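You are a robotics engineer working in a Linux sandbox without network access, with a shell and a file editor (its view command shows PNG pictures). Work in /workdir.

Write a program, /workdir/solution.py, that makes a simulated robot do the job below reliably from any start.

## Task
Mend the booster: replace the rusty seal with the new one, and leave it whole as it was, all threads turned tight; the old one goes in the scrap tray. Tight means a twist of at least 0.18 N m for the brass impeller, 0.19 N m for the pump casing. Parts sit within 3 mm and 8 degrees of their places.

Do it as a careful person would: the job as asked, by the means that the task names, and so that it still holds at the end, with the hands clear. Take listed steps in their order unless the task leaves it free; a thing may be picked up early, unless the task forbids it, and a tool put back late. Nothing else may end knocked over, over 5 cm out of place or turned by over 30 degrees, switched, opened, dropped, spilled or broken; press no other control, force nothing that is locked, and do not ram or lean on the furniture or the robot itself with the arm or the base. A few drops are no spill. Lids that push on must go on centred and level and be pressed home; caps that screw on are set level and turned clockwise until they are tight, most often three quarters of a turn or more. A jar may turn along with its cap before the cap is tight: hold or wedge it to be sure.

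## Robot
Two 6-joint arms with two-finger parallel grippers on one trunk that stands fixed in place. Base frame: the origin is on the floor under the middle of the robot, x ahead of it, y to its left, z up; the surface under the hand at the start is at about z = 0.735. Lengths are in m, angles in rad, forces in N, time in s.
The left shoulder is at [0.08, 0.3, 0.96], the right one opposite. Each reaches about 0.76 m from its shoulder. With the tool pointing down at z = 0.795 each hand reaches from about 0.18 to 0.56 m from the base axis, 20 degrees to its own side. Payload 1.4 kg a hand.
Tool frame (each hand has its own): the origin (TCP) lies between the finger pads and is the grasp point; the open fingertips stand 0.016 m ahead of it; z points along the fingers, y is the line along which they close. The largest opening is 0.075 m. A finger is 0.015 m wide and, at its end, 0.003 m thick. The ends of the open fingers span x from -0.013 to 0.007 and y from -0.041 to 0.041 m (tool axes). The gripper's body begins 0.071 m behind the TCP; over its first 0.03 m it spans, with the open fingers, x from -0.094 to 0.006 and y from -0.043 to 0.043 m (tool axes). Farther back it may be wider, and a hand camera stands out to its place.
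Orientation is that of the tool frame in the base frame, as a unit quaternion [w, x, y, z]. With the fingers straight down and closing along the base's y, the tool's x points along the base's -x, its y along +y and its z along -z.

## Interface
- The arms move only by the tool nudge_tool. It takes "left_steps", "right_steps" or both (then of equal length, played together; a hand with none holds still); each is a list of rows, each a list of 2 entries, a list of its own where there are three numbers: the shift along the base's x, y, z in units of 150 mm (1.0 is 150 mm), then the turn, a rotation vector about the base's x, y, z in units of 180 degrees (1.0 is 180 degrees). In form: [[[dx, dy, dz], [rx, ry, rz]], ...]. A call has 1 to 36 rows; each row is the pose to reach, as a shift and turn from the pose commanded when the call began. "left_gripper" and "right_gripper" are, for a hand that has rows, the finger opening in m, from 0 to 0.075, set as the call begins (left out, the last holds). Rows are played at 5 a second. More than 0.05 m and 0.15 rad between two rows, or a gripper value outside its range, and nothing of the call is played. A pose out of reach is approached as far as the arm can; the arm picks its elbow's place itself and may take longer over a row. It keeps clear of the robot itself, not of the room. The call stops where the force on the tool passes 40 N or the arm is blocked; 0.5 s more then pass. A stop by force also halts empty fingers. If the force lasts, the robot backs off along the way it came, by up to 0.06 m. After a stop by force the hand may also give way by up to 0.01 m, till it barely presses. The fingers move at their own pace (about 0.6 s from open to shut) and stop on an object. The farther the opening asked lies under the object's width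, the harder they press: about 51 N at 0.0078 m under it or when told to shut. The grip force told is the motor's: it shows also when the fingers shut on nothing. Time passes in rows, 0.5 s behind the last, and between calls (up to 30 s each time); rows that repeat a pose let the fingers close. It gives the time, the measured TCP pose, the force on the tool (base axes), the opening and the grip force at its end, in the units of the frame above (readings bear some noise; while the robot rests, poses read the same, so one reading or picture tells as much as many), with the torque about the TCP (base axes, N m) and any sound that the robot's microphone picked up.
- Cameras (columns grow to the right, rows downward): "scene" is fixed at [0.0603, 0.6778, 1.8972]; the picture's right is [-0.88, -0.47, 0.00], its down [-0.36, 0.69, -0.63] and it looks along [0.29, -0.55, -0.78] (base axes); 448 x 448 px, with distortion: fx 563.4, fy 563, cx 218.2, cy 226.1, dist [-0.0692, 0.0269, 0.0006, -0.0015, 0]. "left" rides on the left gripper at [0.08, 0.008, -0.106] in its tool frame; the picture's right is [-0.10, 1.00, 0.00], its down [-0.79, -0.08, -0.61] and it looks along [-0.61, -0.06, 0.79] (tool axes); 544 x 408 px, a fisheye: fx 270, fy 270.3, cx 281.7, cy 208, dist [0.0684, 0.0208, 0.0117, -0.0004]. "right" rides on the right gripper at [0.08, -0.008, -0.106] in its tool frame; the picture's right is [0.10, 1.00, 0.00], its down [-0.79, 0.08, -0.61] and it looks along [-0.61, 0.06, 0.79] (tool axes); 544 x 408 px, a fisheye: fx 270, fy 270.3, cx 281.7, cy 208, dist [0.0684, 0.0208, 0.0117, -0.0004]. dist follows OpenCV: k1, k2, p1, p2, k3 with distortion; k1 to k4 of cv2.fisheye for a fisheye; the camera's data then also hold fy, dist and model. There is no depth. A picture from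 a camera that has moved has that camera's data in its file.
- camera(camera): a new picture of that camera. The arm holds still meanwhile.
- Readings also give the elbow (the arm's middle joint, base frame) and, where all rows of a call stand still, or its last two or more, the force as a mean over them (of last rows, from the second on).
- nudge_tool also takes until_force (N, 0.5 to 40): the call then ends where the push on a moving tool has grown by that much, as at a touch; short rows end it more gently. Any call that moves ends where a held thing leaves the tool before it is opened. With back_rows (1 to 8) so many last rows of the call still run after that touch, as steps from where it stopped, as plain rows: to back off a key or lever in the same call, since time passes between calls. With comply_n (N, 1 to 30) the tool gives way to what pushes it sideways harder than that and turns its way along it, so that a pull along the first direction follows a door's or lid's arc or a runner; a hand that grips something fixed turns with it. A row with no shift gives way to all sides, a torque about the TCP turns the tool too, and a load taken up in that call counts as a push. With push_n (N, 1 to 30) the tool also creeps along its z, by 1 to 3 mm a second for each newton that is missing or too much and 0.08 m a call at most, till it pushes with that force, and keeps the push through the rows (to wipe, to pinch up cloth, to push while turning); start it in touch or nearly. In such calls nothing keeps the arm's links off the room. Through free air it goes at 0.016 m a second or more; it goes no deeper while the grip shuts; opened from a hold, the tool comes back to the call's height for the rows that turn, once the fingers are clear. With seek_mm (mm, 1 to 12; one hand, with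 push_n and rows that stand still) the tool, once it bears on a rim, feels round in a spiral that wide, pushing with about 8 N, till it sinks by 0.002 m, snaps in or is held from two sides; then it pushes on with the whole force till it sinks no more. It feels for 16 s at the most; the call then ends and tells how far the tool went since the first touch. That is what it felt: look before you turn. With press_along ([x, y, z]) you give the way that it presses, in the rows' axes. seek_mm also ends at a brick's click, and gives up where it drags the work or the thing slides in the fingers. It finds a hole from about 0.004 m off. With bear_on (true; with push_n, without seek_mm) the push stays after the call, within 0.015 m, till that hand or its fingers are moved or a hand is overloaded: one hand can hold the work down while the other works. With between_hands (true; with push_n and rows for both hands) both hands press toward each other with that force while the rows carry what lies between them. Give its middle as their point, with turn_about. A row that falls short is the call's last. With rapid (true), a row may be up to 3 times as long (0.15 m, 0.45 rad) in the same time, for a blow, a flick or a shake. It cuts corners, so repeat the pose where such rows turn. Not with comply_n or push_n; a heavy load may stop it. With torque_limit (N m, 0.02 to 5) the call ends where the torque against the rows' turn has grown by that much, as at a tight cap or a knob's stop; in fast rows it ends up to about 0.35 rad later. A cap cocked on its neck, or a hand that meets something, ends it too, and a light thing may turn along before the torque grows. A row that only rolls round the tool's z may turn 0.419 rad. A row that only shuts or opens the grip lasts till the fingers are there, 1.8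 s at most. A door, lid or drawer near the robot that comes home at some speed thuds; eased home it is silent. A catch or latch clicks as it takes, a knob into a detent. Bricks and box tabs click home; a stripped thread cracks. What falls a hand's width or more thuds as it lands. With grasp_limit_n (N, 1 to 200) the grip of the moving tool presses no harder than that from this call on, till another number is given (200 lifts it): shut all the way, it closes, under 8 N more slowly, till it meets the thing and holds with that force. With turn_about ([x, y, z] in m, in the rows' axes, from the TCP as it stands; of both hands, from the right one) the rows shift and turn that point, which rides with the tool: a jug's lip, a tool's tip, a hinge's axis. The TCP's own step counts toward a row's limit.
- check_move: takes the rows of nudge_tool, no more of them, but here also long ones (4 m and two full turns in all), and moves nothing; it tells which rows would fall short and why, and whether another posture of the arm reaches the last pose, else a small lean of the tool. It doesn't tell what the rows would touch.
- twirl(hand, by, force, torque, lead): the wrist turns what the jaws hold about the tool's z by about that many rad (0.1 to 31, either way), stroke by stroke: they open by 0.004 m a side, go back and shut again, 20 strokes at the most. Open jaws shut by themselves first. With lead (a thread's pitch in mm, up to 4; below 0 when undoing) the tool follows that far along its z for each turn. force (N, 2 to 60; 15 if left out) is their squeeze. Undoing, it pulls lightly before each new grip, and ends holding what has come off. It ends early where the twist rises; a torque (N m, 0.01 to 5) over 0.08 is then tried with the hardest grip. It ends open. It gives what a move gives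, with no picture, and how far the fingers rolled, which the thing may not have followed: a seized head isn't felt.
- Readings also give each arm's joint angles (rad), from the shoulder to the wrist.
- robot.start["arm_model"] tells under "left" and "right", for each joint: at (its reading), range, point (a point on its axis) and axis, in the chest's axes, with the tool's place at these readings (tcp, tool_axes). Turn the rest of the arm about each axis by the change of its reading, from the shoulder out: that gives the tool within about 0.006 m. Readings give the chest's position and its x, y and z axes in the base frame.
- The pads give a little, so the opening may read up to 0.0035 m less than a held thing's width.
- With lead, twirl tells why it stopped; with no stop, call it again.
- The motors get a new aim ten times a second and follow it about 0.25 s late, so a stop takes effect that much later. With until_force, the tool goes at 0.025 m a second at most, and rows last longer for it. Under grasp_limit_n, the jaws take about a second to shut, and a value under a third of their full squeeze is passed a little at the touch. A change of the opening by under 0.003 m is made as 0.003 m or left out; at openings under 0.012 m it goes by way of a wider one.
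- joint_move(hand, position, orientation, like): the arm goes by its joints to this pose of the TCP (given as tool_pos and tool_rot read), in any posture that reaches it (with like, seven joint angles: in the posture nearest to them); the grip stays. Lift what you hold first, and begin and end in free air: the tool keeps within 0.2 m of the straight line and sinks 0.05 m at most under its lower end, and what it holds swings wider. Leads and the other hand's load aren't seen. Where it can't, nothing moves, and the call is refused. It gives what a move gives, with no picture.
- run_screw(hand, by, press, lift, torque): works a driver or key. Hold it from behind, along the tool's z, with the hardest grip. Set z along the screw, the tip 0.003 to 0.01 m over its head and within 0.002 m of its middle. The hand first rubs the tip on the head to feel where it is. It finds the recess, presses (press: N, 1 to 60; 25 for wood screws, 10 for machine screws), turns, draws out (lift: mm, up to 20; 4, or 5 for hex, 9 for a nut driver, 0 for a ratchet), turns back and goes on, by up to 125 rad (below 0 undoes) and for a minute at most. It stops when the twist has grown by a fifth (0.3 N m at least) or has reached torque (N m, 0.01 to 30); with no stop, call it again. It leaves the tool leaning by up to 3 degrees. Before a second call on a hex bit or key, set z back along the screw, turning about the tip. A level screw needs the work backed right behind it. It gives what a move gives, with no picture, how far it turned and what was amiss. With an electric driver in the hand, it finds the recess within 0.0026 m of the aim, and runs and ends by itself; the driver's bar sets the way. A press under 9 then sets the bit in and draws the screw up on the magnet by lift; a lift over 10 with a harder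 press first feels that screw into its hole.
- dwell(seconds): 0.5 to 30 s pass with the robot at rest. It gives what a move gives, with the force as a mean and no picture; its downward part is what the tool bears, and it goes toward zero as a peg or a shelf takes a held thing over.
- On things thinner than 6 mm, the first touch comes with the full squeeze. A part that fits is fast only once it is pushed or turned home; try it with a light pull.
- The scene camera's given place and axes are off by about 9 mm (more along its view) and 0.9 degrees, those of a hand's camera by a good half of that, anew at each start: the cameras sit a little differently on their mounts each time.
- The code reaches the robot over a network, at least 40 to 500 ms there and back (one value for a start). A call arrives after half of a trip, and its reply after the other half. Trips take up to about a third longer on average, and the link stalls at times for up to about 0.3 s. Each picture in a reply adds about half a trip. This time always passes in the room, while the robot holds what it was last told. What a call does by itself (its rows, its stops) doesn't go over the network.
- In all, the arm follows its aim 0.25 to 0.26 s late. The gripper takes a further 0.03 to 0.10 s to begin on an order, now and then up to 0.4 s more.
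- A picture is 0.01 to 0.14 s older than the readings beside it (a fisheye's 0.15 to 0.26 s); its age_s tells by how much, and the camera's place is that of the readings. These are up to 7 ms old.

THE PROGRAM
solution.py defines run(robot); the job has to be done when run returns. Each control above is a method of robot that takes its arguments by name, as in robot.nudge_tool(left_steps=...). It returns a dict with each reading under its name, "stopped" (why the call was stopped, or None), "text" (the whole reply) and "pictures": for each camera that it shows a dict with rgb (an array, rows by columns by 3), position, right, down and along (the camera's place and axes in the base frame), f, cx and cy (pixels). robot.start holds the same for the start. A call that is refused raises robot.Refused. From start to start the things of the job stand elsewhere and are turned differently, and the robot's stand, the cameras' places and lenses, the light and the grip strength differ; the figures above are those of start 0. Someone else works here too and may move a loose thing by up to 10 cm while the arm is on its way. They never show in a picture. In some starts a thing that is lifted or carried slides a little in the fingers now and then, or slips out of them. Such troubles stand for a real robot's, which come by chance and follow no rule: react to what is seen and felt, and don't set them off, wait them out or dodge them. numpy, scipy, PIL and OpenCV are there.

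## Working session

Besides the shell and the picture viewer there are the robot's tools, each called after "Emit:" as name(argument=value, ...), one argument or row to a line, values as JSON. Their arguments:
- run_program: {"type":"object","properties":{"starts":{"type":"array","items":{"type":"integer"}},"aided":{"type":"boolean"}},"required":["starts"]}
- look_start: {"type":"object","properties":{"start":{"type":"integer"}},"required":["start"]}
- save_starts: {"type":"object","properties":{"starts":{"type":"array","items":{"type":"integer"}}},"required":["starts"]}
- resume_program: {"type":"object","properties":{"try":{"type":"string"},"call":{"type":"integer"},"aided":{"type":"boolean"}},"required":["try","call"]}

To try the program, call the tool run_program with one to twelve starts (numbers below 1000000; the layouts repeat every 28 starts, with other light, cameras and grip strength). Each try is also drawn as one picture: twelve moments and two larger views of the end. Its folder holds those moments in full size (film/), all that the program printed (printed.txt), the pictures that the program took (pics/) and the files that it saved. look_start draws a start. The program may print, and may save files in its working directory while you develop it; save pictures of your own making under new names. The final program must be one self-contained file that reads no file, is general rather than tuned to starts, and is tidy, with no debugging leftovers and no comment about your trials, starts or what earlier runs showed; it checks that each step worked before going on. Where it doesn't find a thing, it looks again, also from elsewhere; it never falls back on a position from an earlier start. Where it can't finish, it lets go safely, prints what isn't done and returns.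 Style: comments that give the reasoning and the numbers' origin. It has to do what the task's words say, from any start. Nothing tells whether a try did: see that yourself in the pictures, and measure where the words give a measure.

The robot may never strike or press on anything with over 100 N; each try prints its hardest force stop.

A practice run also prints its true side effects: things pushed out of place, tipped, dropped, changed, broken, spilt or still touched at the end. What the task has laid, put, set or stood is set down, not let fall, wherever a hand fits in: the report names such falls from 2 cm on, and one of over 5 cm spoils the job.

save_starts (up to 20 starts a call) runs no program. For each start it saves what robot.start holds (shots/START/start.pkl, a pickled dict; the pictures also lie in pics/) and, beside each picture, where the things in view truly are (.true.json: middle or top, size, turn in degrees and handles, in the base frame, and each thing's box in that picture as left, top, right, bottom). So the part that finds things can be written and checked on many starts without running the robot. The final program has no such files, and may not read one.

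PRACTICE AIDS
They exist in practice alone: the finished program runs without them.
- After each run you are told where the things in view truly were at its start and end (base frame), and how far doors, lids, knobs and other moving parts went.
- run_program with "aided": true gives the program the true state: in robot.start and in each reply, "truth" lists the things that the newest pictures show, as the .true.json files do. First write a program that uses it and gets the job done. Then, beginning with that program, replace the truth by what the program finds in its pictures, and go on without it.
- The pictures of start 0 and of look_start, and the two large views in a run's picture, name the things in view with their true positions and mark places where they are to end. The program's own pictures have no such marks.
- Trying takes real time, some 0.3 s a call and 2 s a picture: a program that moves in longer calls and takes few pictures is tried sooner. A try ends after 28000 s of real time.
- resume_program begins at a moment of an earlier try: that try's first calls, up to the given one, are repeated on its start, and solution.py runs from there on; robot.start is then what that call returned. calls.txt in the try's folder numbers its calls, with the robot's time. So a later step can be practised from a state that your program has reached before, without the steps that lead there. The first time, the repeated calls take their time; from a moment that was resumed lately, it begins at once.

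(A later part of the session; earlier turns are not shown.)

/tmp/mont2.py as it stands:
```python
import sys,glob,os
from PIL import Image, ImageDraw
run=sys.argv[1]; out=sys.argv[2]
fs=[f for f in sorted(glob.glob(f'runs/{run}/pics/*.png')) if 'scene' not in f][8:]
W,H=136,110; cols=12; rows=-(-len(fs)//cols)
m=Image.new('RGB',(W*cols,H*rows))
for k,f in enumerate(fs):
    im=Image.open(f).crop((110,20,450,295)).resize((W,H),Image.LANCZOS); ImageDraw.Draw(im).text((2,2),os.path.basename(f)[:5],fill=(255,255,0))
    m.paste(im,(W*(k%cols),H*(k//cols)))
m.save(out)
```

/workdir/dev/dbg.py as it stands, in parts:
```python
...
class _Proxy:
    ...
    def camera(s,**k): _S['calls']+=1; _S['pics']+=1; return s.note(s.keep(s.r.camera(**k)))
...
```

View /tmp/m233.png

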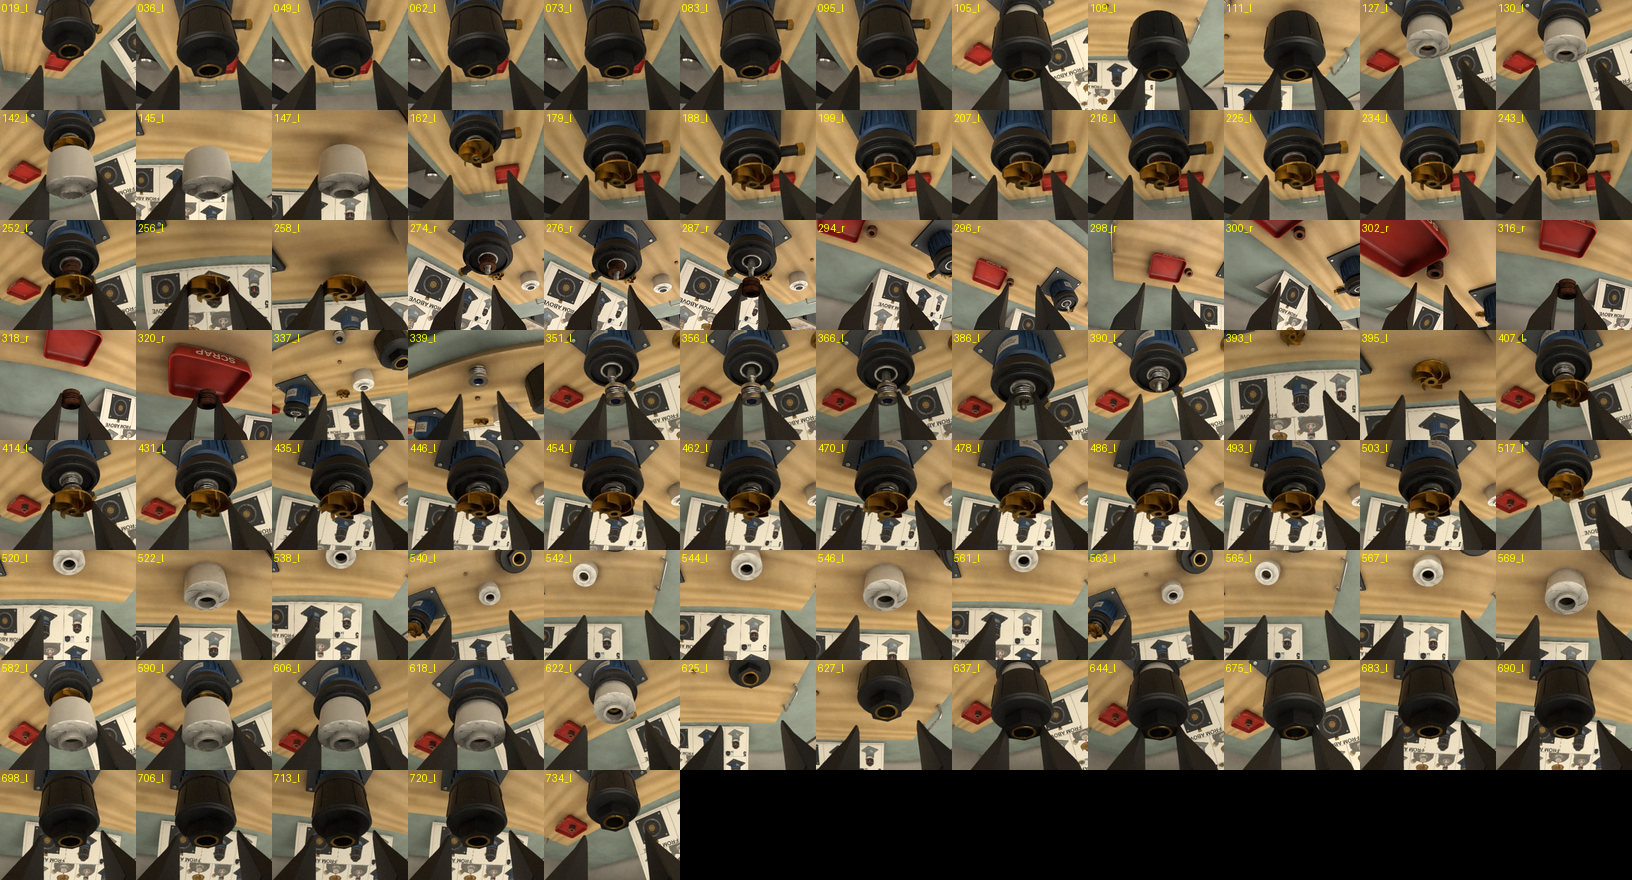

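View /tmp/m237.png

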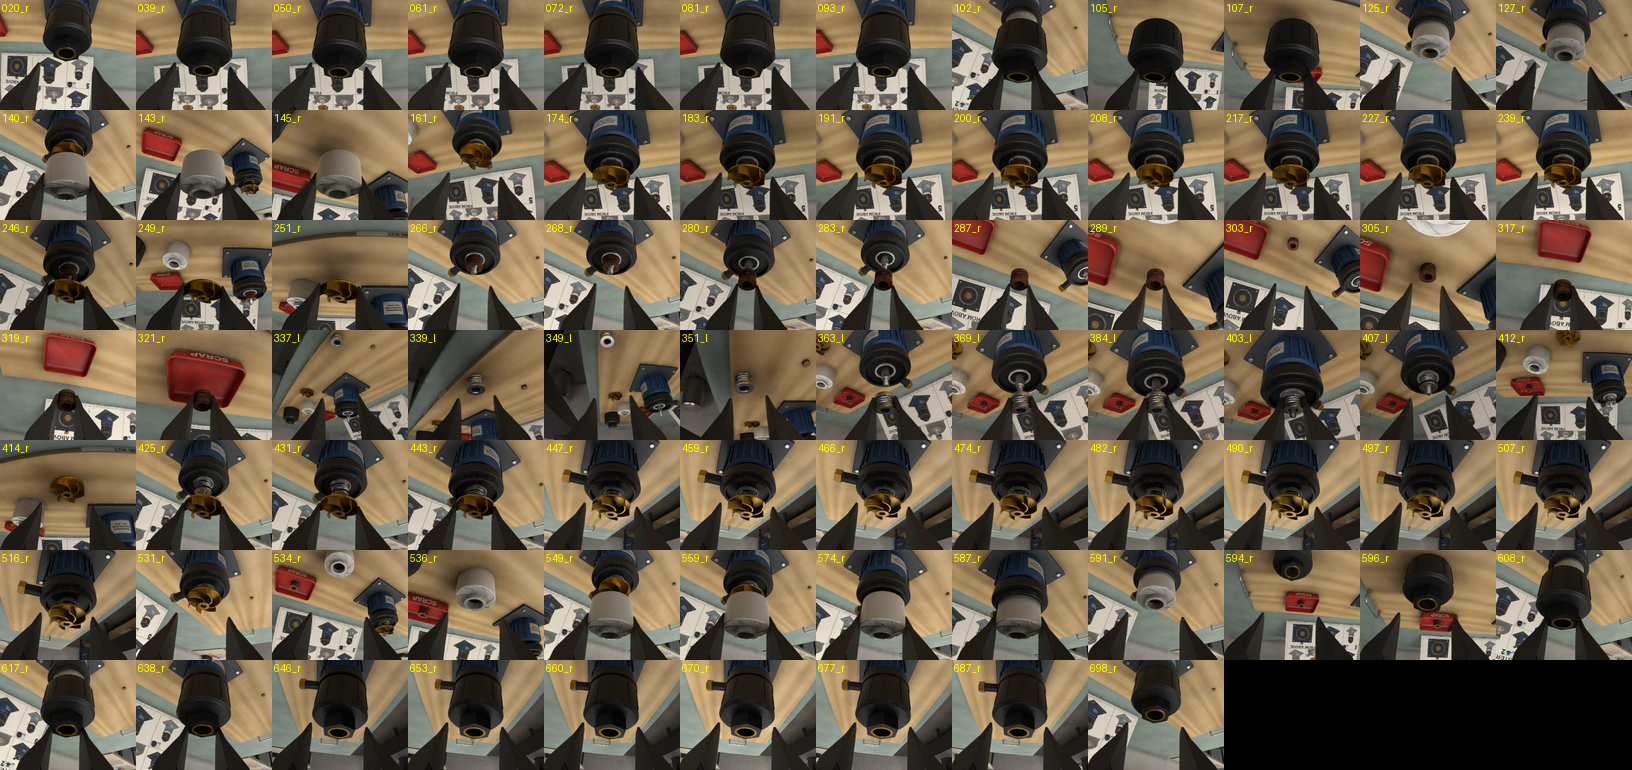

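View /tmp/m241.png

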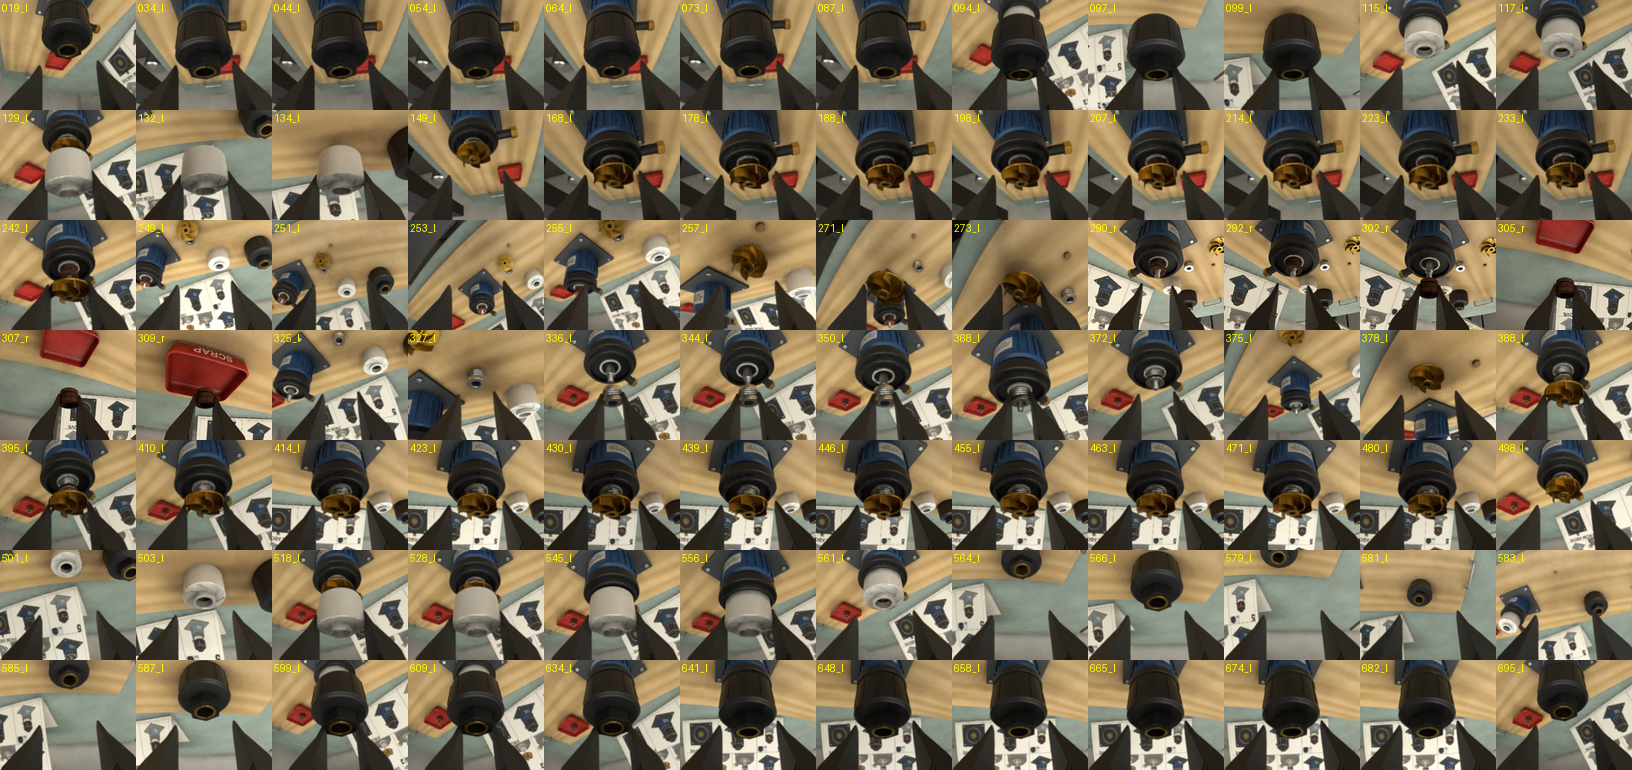

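View /tmp/m236.png

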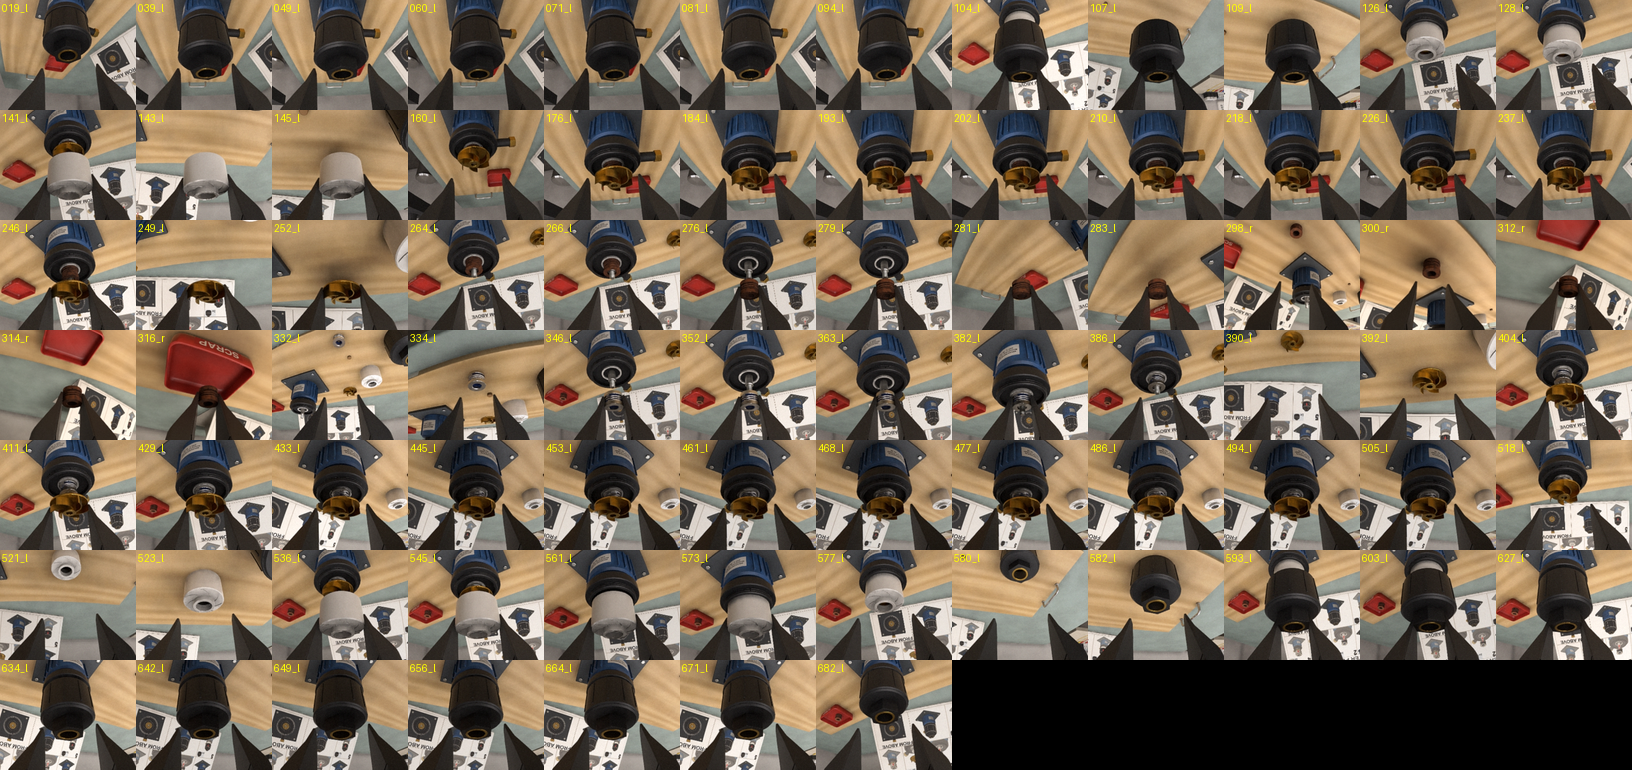

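```bash
cd /workdir; cat > /tmp/when.py <<'E'
import sys,glob,os
import numpy as np
from PIL import Image
for run in sys.argv[1:]:
    calls=[int(l.split()[0]) for l in open(f'runs/{run}/calls.txt') if 'camera' in l]
    fs=[f for f in sorted(glob.glob(f'runs/{run}/pics/*.png'))][3:]
    assert len(fs)==len(calls)
    # the last picture with the light diffuser in the middle of its upper half
    def grey(f):
        a=np.asarray(Image.open(f).convert('RGB'),float)[105:150,262:300].reshape(-1,3)
        return np.mean((a.min(1)>0.72*a.max(1))&(a.mean(1)>85))
    k=max(k for k in range(len(fs)-6) if grey(fs[k])>0.55 and k>len(fs)-20 and 'x' )
    print(run,[(calls[i],os.path.basename(fs[i])[:5],round(grey(fs[i]),1)) for i in range(len(fs)-18,len(fs)-9)])
E
python3 /tmp/when.py 045_start233 045_start236 045_start239 045_start240 045_start241 045_start242
cat > solution.py <<'E'
def run(robot):
    seen = {}
    for reply in (robot.start, *(robot.camera(camera=c) for c in ("left", "right", "scene"))):
        seen |= {t["name"]: (t["centre"], t["tilt"]) for t in reply.get("truth", []) if "centre" in t}
    print({k: v for k, v in seen.items() if k in ("new seal", "brass impeller", "white diffuser")})
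E
```

```text
045_start233 [(512, '569_l', np.float64(0.8)), (525, '582_l', np.float64(0.8)), (532, '590_l', np.float64(0.8)), (548, '606_l', np.float64(0.8)), (560, '618_l', np.float64(0.6)), (564, '622_l', np.float64(0.8)), (567, '625_l', np.float64(0.0)), (569, '627_l', np.float64(0.0)), (578, '637_l', np.float64(0.0))]
045_start236 [(470, '523_l', np.float64(1.0)), (482, '536_l', np.float64(0.6)), (491, '545_l', np.float64(0.6)), (507, '561_l', np.float64(0.6)), (518, '573_l', np.float64(0.4)), (522, '577_l', np.float64(1.0)), (525, '580_l', np.float64(0.0)), (527, '582_l', np.float64(0.0)), (538, '593_l', np.float64(0.0))]
045_start239 [(429, '483_l', np.float64(0.8)), (442, '497_l', np.float64(0.8)), (448, '503_l', np.float64(0.8)), (466, '521_l', np.float64(0.8)), (476, '531_l', np.float64(0.5)), (480, '536_l', np.float64(0.8)), (483, '539_l', np.float64(0.0)), (485, '541_l', np.float64(0.0)), (497, '553_l', np.float64(0.0))]
045_start240 [(444, '499_l', np.float64(1.0)), (457, '512_l', np.float64(0.5)), (465, '521_l', np.float64(0.6)), (481, '537_l', np.float64(0.6)), (492, '548_l', np.float64(0.4)), (496, '552_l', np.float64(1.0)), (499, '555_l', np.float64(1.0)), (501, '558_l', np.float64(0.0)), (512, '569_l', np.float64(0.0))]
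045_start241 [(507, '561_l', np.float64(0.9)), (510, '564_l', np.float64(1.0)), (512, '566_l', np.float64(0.0)), (525, '579_l', np.float64(1.0)), (527, '581_l', np.float64(0.0)), (529, '583_l', np.float64(0.0)), (531, '585_l', np.float64(1.0)), (533, '587_l', np.float64(0.0)), (544, '599_l', np.float64(0.0))]
045_start242 [(451, '505_l', np.float64(0.9)), (463, '517_l', np.float64(0.8)), (470, '525_l', np.float64(0.8)), (489, '544_l', np.float64(0.8)), (501, '556_l', np.float64(0.5)), (505, '560_l', np.float64(0.9)), (508, '563_l', np.float64(0.0)), (510, '565_l', np.float64(0.0)), (519, '575_l', np.float64(0.0))]
```

Emit:
resume_program(
  try="045_start233",
  call=564,
  aided=true,
)

```text
start 233: the program ran to its end; ended at 1074 s after 3 calls; force stops 0; side effects: none; picture: runs/046_start233/film.png
truly, at the start (base frame, m): new seal middle [0.339, 0.241, 0.757], turned -37.0 degrees; pump casing middle [0.482, 0.05, 0.876], turned -90.0 degrees; scrap tray top [0.552, -0.205, 0.751], turned -90.0 degrees; scrap tray middle [0.552, -0.205, 0.759], turned -90.0 degrees; booster pump body middle [0.489, 0.05, 0.808], turned -90.0 degrees; seal repair kit board middle [0.482, 0.05, 0.757], turned -90.0 degrees; seal repair leaflet middle [0.787, 0.171, 0.868], turned -91.0 degrees
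truly, at the end (base frame, m): white diffuser middle [0.482, 0.05, 0.863], turned -94.0 degrees; brass impeller middle [0.482, 0.05, 0.866], turned -82.0 degrees; pump casing middle [0.383, 0.35, 0.783], turned -18.0 degrees; rusty seal middle [0.557, -0.204, 0.761], turned -136.0 degrees; scrap tray top [0.552, -0.205, 0.751], turned -90.0 degrees; booster pump body middle [0.489, 0.05, 0.808], turned -90.0 degrees; seal repair kit board middle [0.482, 0.05, 0.757], turned -90.0 degrees; scrap tray middle [0.552, -0.205, 0.759], turned -90.0 degrees; seal repair leaflet middle [0.787, 0.171, 0.868], turned -91.0 degrees
{'new seal': ([0.482, 0.05, 0.849], 0), 'white diffuser': ([0.482, 0.05, 0.863], 0), 'brass impeller': ([0.482, 0.05, 0.866], 0)}
```

Emit:
resume_program(
  try="045_start236",
  call=522,
  aided=true,
)

```text
start 236: the program ran to its end; ended at 1007 s after 3 calls; force stops 0; side effects: none; picture: runs/047_start236/film.png
truly, at the start (base frame, m): new seal middle [0.352, 0.26, 0.757], turned -166.0 degrees; pump casing middle [0.482, 0.1, 0.876], turned -90.0 degrees; scrap tray top [0.552, -0.155, 0.751], turned -90.0 degrees; booster pump body middle [0.489, 0.1, 0.808], turned -90.0 degrees; scrap tray middle [0.552, -0.155, 0.759], turned -90.0 degrees; seal repair kit board middle [0.482, 0.1, 0.757], turned -90.0 degrees
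truly, at the end (base frame, m): white diffuser middle [0.483, 0.1, 0.863], turned -90.0 degrees; brass impeller middle [0.482, 0.1, 0.866], turned -81.0 degrees; pump casing middle [0.384, 0.399, 0.783], turned -7.0 degrees; rusty seal middle [0.559, -0.15, 0.761], turned -127.0 degrees; scrap tray top [0.552, -0.155, 0.751], turned -90.0 degrees; booster pump body middle [0.489, 0.1, 0.808], turned -90.0 degrees; seal repair kit board middle [0.482, 0.1, 0.757], turned -90.0 degrees; scrap tray middle [0.552, -0.155, 0.759], turned -90.0 degrees; seal repair leaflet middle [0.812, 0.105, 0.868], turned -103.0 degrees
{'new seal': ([0.482, 0.1, 0.849], 0), 'white diffuser': ([0.483, 0.1, 0.863], 0), 'brass impeller': ([0.482, 0.1, 0.866], 0)}
```

Emit:
resume_program(
  try="045_start239",
  call=480,
  aided=true,
)

```text
start 239: the program ran to its end; ended at 965 s after 3 calls; force stops 0; side effects: none; picture: runs/048_start239/film.png
truly, at the start (base frame, m): new seal middle [0.484, 0.262, 0.757], turned 22.0 degrees; pump casing middle [0.482, 0.05, 0.876], turned -90.0 degrees; scrap tray middle [0.552, -0.205, 0.759], turned -90.0 degrees; booster pump body middle [0.489, 0.05, 0.808], turned -90.0 degrees; seal repair kit board middle [0.482, 0.05, 0.757], turned -90.0 degrees
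truly, at the end (base frame, m): white diffuser middle [0.483, 0.049, 0.863], turned -90.0 degrees; brass impeller middle [0.482, 0.05, 0.866], turned -76.0 degrees; pump casing middle [0.402, 0.37, 0.783], turned -18.0 degrees; rusty seal middle [0.561, -0.198, 0.761], turned -119.0 degrees; scrap tray top [0.552, -0.205, 0.751], turned -90.0 degrees; booster pump body middle [0.489, 0.05, 0.808], turned -90.0 degrees; seal repair kit board middle [0.482, 0.05, 0.757], turned -90.0 degrees; scrap tray middle [0.552, -0.205, 0.759], turned -90.0 degrees; seal repair leaflet middle [0.862, 0.017, 0.868], turned -101.0 degrees
{'new seal': ([0.483, 0.05, 0.849], 0), 'white diffuser': ([0.483, 0.049, 0.863], 0), 'brass impeller': ([0.482, 0.05, 0.866], 0)}
```

Emit:
resume_program(
  try="045_start240",
  call=496,
  aided=true,
)

```text
start 240: the program ran to its end; ended at 1037 s after 3 calls; force stops 0; side effects: none; picture: runs/049_start240/film.png
truly, at the start (base frame, m): new seal middle [0.362, 0.213, 0.757], turned 86.0 degrees; brass impeller middle [0.382, 0.05, 0.866], turned -90.0 degrees; pump casing middle [0.382, 0.05, 0.876], turned -90.0 degrees; scrap tray top [0.452, -0.205, 0.751], turned -90.0 degrees; scrap tray middle [0.452, -0.205, 0.759], turned -90.0 degrees; booster pump body middle [0.389, 0.05, 0.808], turned -90.0 degrees; seal repair kit board middle [0.382, 0.05, 0.757], turned -90.0 degrees; seal repair leaflet middle [0.759, 0.127, 0.868], turned -77.0 degrees
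truly, at the end (base frame, m): white diffuser middle [0.382, 0.049, 0.863], turned -86.0 degrees; brass impeller middle [0.382, 0.05, 0.866], turned -73.0 degrees; pump casing middle [0.459, 0.369, 0.783], turned -19.0 degrees; rusty seal middle [0.456, -0.203, 0.761], turned -123.0 degrees; scrap tray top [0.452, -0.205, 0.751], turned -90.0 degrees; booster pump body middle [0.389, 0.05, 0.808], turned -90.0 degrees; seal repair kit board middle [0.382, 0.05, 0.757], turned -90.0 degrees; scrap tray middle [0.452, -0.205, 0.759], turned -90.0 degrees; seal repair leaflet middle [0.759, 0.127, 0.868], turned -77.0 degrees
{'new seal': ([0.382, 0.05, 0.849], 0), 'white diffuser': ([0.382, 0.049, 0.863], 0), 'brass impeller': ([0.382, 0.05, 0.866], 0)}
```

Emit:
resume_program(
  try="045_start241",
  call=507,
  aided=true,
)

```text
start 241: the program ran to its end; ended at 966 s after 3 calls; force stops 0; side effects: none; picture: runs/050_start241/film.png
truly, at the start (base frame, m): new seal middle [0.374, 0.175, 0.757], turned 66.0 degrees; pump casing middle [0.382, 0.05, 0.876], turned -90.0 degrees; scrap tray top [0.452, -0.205, 0.751], turned -90.0 degrees; scrap tray middle [0.452, -0.205, 0.759], turned -90.0 degrees; booster pump body middle [0.389, 0.05, 0.808], turned -90.0 degrees; seal repair kit board middle [0.382, 0.05, 0.757], turned -90.0 degrees; seal repair leaflet middle [0.712, 0.067, 0.868], turned -77.0 degrees
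truly, at the end (base frame, m): white diffuser middle [0.382, 0.049, 0.863], turned -89.0 degrees; brass impeller middle [0.382, 0.05, 0.866], turned -72.0 degrees; pump casing middle [0.461, 0.35, 0.783], turned -19.0 degrees; rusty seal middle [0.457, -0.203, 0.761], turned -124.0 degrees; scrap tray top [0.452, -0.205, 0.751], turned -90.0 degrees; booster pump body middle [0.389, 0.05, 0.808], turned -90.0 degrees; seal repair kit board middle [0.382, 0.05, 0.757], turned -90.0 degrees; scrap tray middle [0.452, -0.205, 0.759], turned -90.0 degrees; seal repair leaflet middle [0.712, 0.067, 0.868], turned -77.0 degrees
{'new seal': ([0.382, 0.049, 0.849], 0), 'white diffuser': ([0.382, 0.049, 0.863], 0), 'brass impeller': ([0.382, 0.05, 0.866], 0)}
```

Emit:
resume_program(
  try="045_start242",
  call=505,
  aided=true,
)

```text
start 242: the program ran to its end; ended at 1025 s after 3 calls; force stops 0; side effects: none; picture: runs/051_start242/film.png
truly, at the start (base frame, m): new seal middle [0.269, 0.076, 0.757], turned -30.0 degrees; white diffuser middle [0.382, 0.05, 0.863], turned -90.0 degrees; pump casing middle [0.382, 0.05, 0.876], turned -90.0 degrees; scrap tray top [0.452, -0.205, 0.751], turned -90.0 degrees; scrap tray middle [0.452, -0.205, 0.759], turned -90.0 degrees; booster pump body middle [0.389, 0.05, 0.808], turned -90.0 degrees; seal repair kit board middle [0.382, 0.05, 0.757], turned -90.0 degrees; seal repair leaflet middle [0.746, 0.02, 0.868], turned -91.0 degrees
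truly, at the end (base frame, m): white diffuser middle [0.383, 0.05, 0.863], turned -90.0 degrees; brass impeller middle [0.382, 0.05, 0.866], turned -78.0 degrees; pump casing middle [0.287, 0.349, 0.783], turned 4.0 degrees; rusty seal middle [0.46, -0.2, 0.761], turned -123.0 degrees; scrap tray top [0.452, -0.205, 0.751], turned -90.0 degrees; booster pump body middle [0.389, 0.05, 0.808], turned -90.0 degrees; seal repair kit board middle [0.382, 0.05, 0.757], turned -90.0 degrees; scrap tray middle [0.452, -0.205, 0.759], turned -90.0 degrees; seal repair leaflet middle [0.746, 0.02, 0.868], turned -91.0 degrees
{'new seal': ([0.382, 0.05, 0.849], 0), 'white diffuser': ([0.383, 0.05, 0.863], 0), 'brass impeller': ([0.382, 0.05, 0.866], 0)}
```

```bash
cd /workdir; python3 /tmp/when.py 045_start238 | sed 's/np.float64//g'; python3 /tmp/mont2.py 045_start240 /tmp/m240.png
```

```text
045_start238 [(434, '488_r', (0.8)), (444, '499_r', (1.0)), (453, '508_r', (1.0)), (466, '521_r', (1.0)), (480, '536_r', (0.7)), (484, '540_r', (0.5)), (487, '543_r', (0.0)), (489, '545_r', (0.0)), (498, '554_r', (0.0))]
```

View /tmp/m240.png

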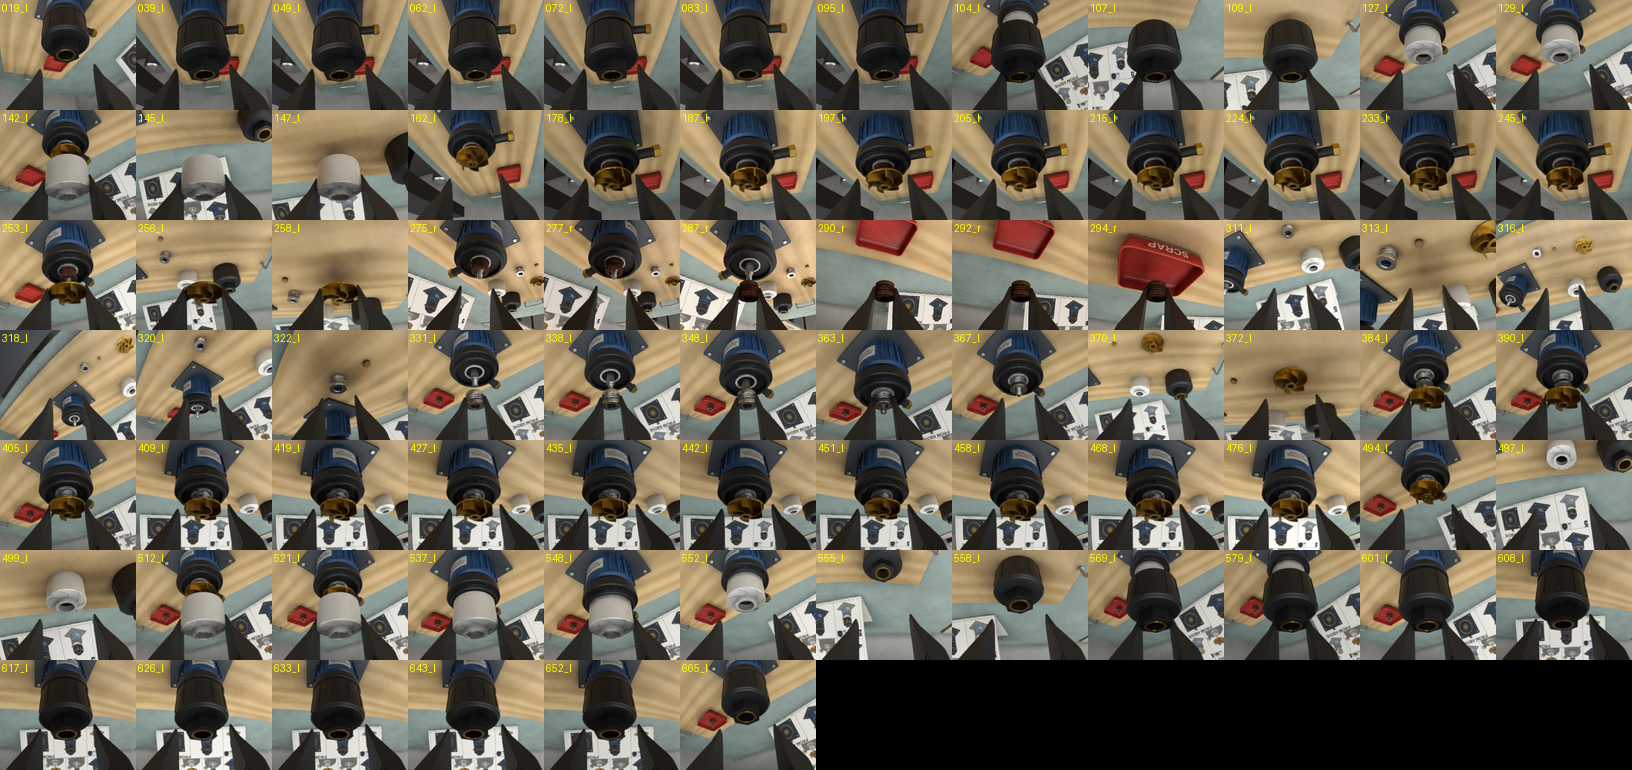

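Emit:
resume_program(
  try="045_start238",
  call=484,
  aided=true,
)

```text
start 238: the program ran to its end; ended at 1039 s after 3 calls; force stops 0; side effects: none; picture: runs/052_start238/film.png
truly, at the start (base frame, m): new seal middle [0.347, 0.164, 0.757], turned -87.0 degrees; pump casing middle [0.382, -0.05, 0.876], turned -90.0 degrees; scrap tray top [0.452, -0.305, 0.751], turned -90.0 degrees; scrap tray middle [0.452, -0.305, 0.759], turned -90.0 degrees; booster pump body middle [0.389, -0.05, 0.808], turned -90.0 degrees; seal repair kit board middle [0.382, -0.05, 0.757], turned -90.0 degrees; seal repair leaflet middle [0.76, -0.045, 0.868], turned -110.0 degrees
truly, at the end (base frame, m): white diffuser middle [0.382, -0.05, 0.863], turned -86.0 degrees; brass impeller middle [0.382, -0.05, 0.866], turned -86.0 degrees; pump casing middle [0.303, -0.369, 0.783], turned -101.0 degrees; rusty seal middle [0.457, -0.304, 0.761], turned -128.0 degrees; scrap tray top [0.452, -0.305, 0.751], turned -90.0 degrees; booster pump body middle [0.389, -0.05, 0.808], turned -90.0 degrees; seal repair kit board middle [0.382, -0.05, 0.757], turned -90.0 degrees; scrap tray middle [0.452, -0.305, 0.759], turned -90.0 degrees; seal repair leaflet middle [0.76, -0.045, 0.868], turned -110.0 degrees
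{'new seal': ([0.382, -0.05, 0.849], 0), 'white diffuser': ([0.382, -0.05, 0.863], 0), 'brass impeller': ([0.382, -0.05, 0.866], 0)}
```

```bash
cd /workdir; cp dev/old/final_v3.py solution.py; md5sum solution.py runs/045_start243/solution.py; grep -n -i "DEV\b\|truth\|pickle\|open(\|dbg\|start [0-9]" solution.py; wc -l solution.py
```

```text
5b4c8f006cdde5b0e68e4aec6268ccc3  solution.py
5b4c8f006cdde5b0e68e4aec6268ccc3  runs/045_start243/solution.py
1982 solution.py
```

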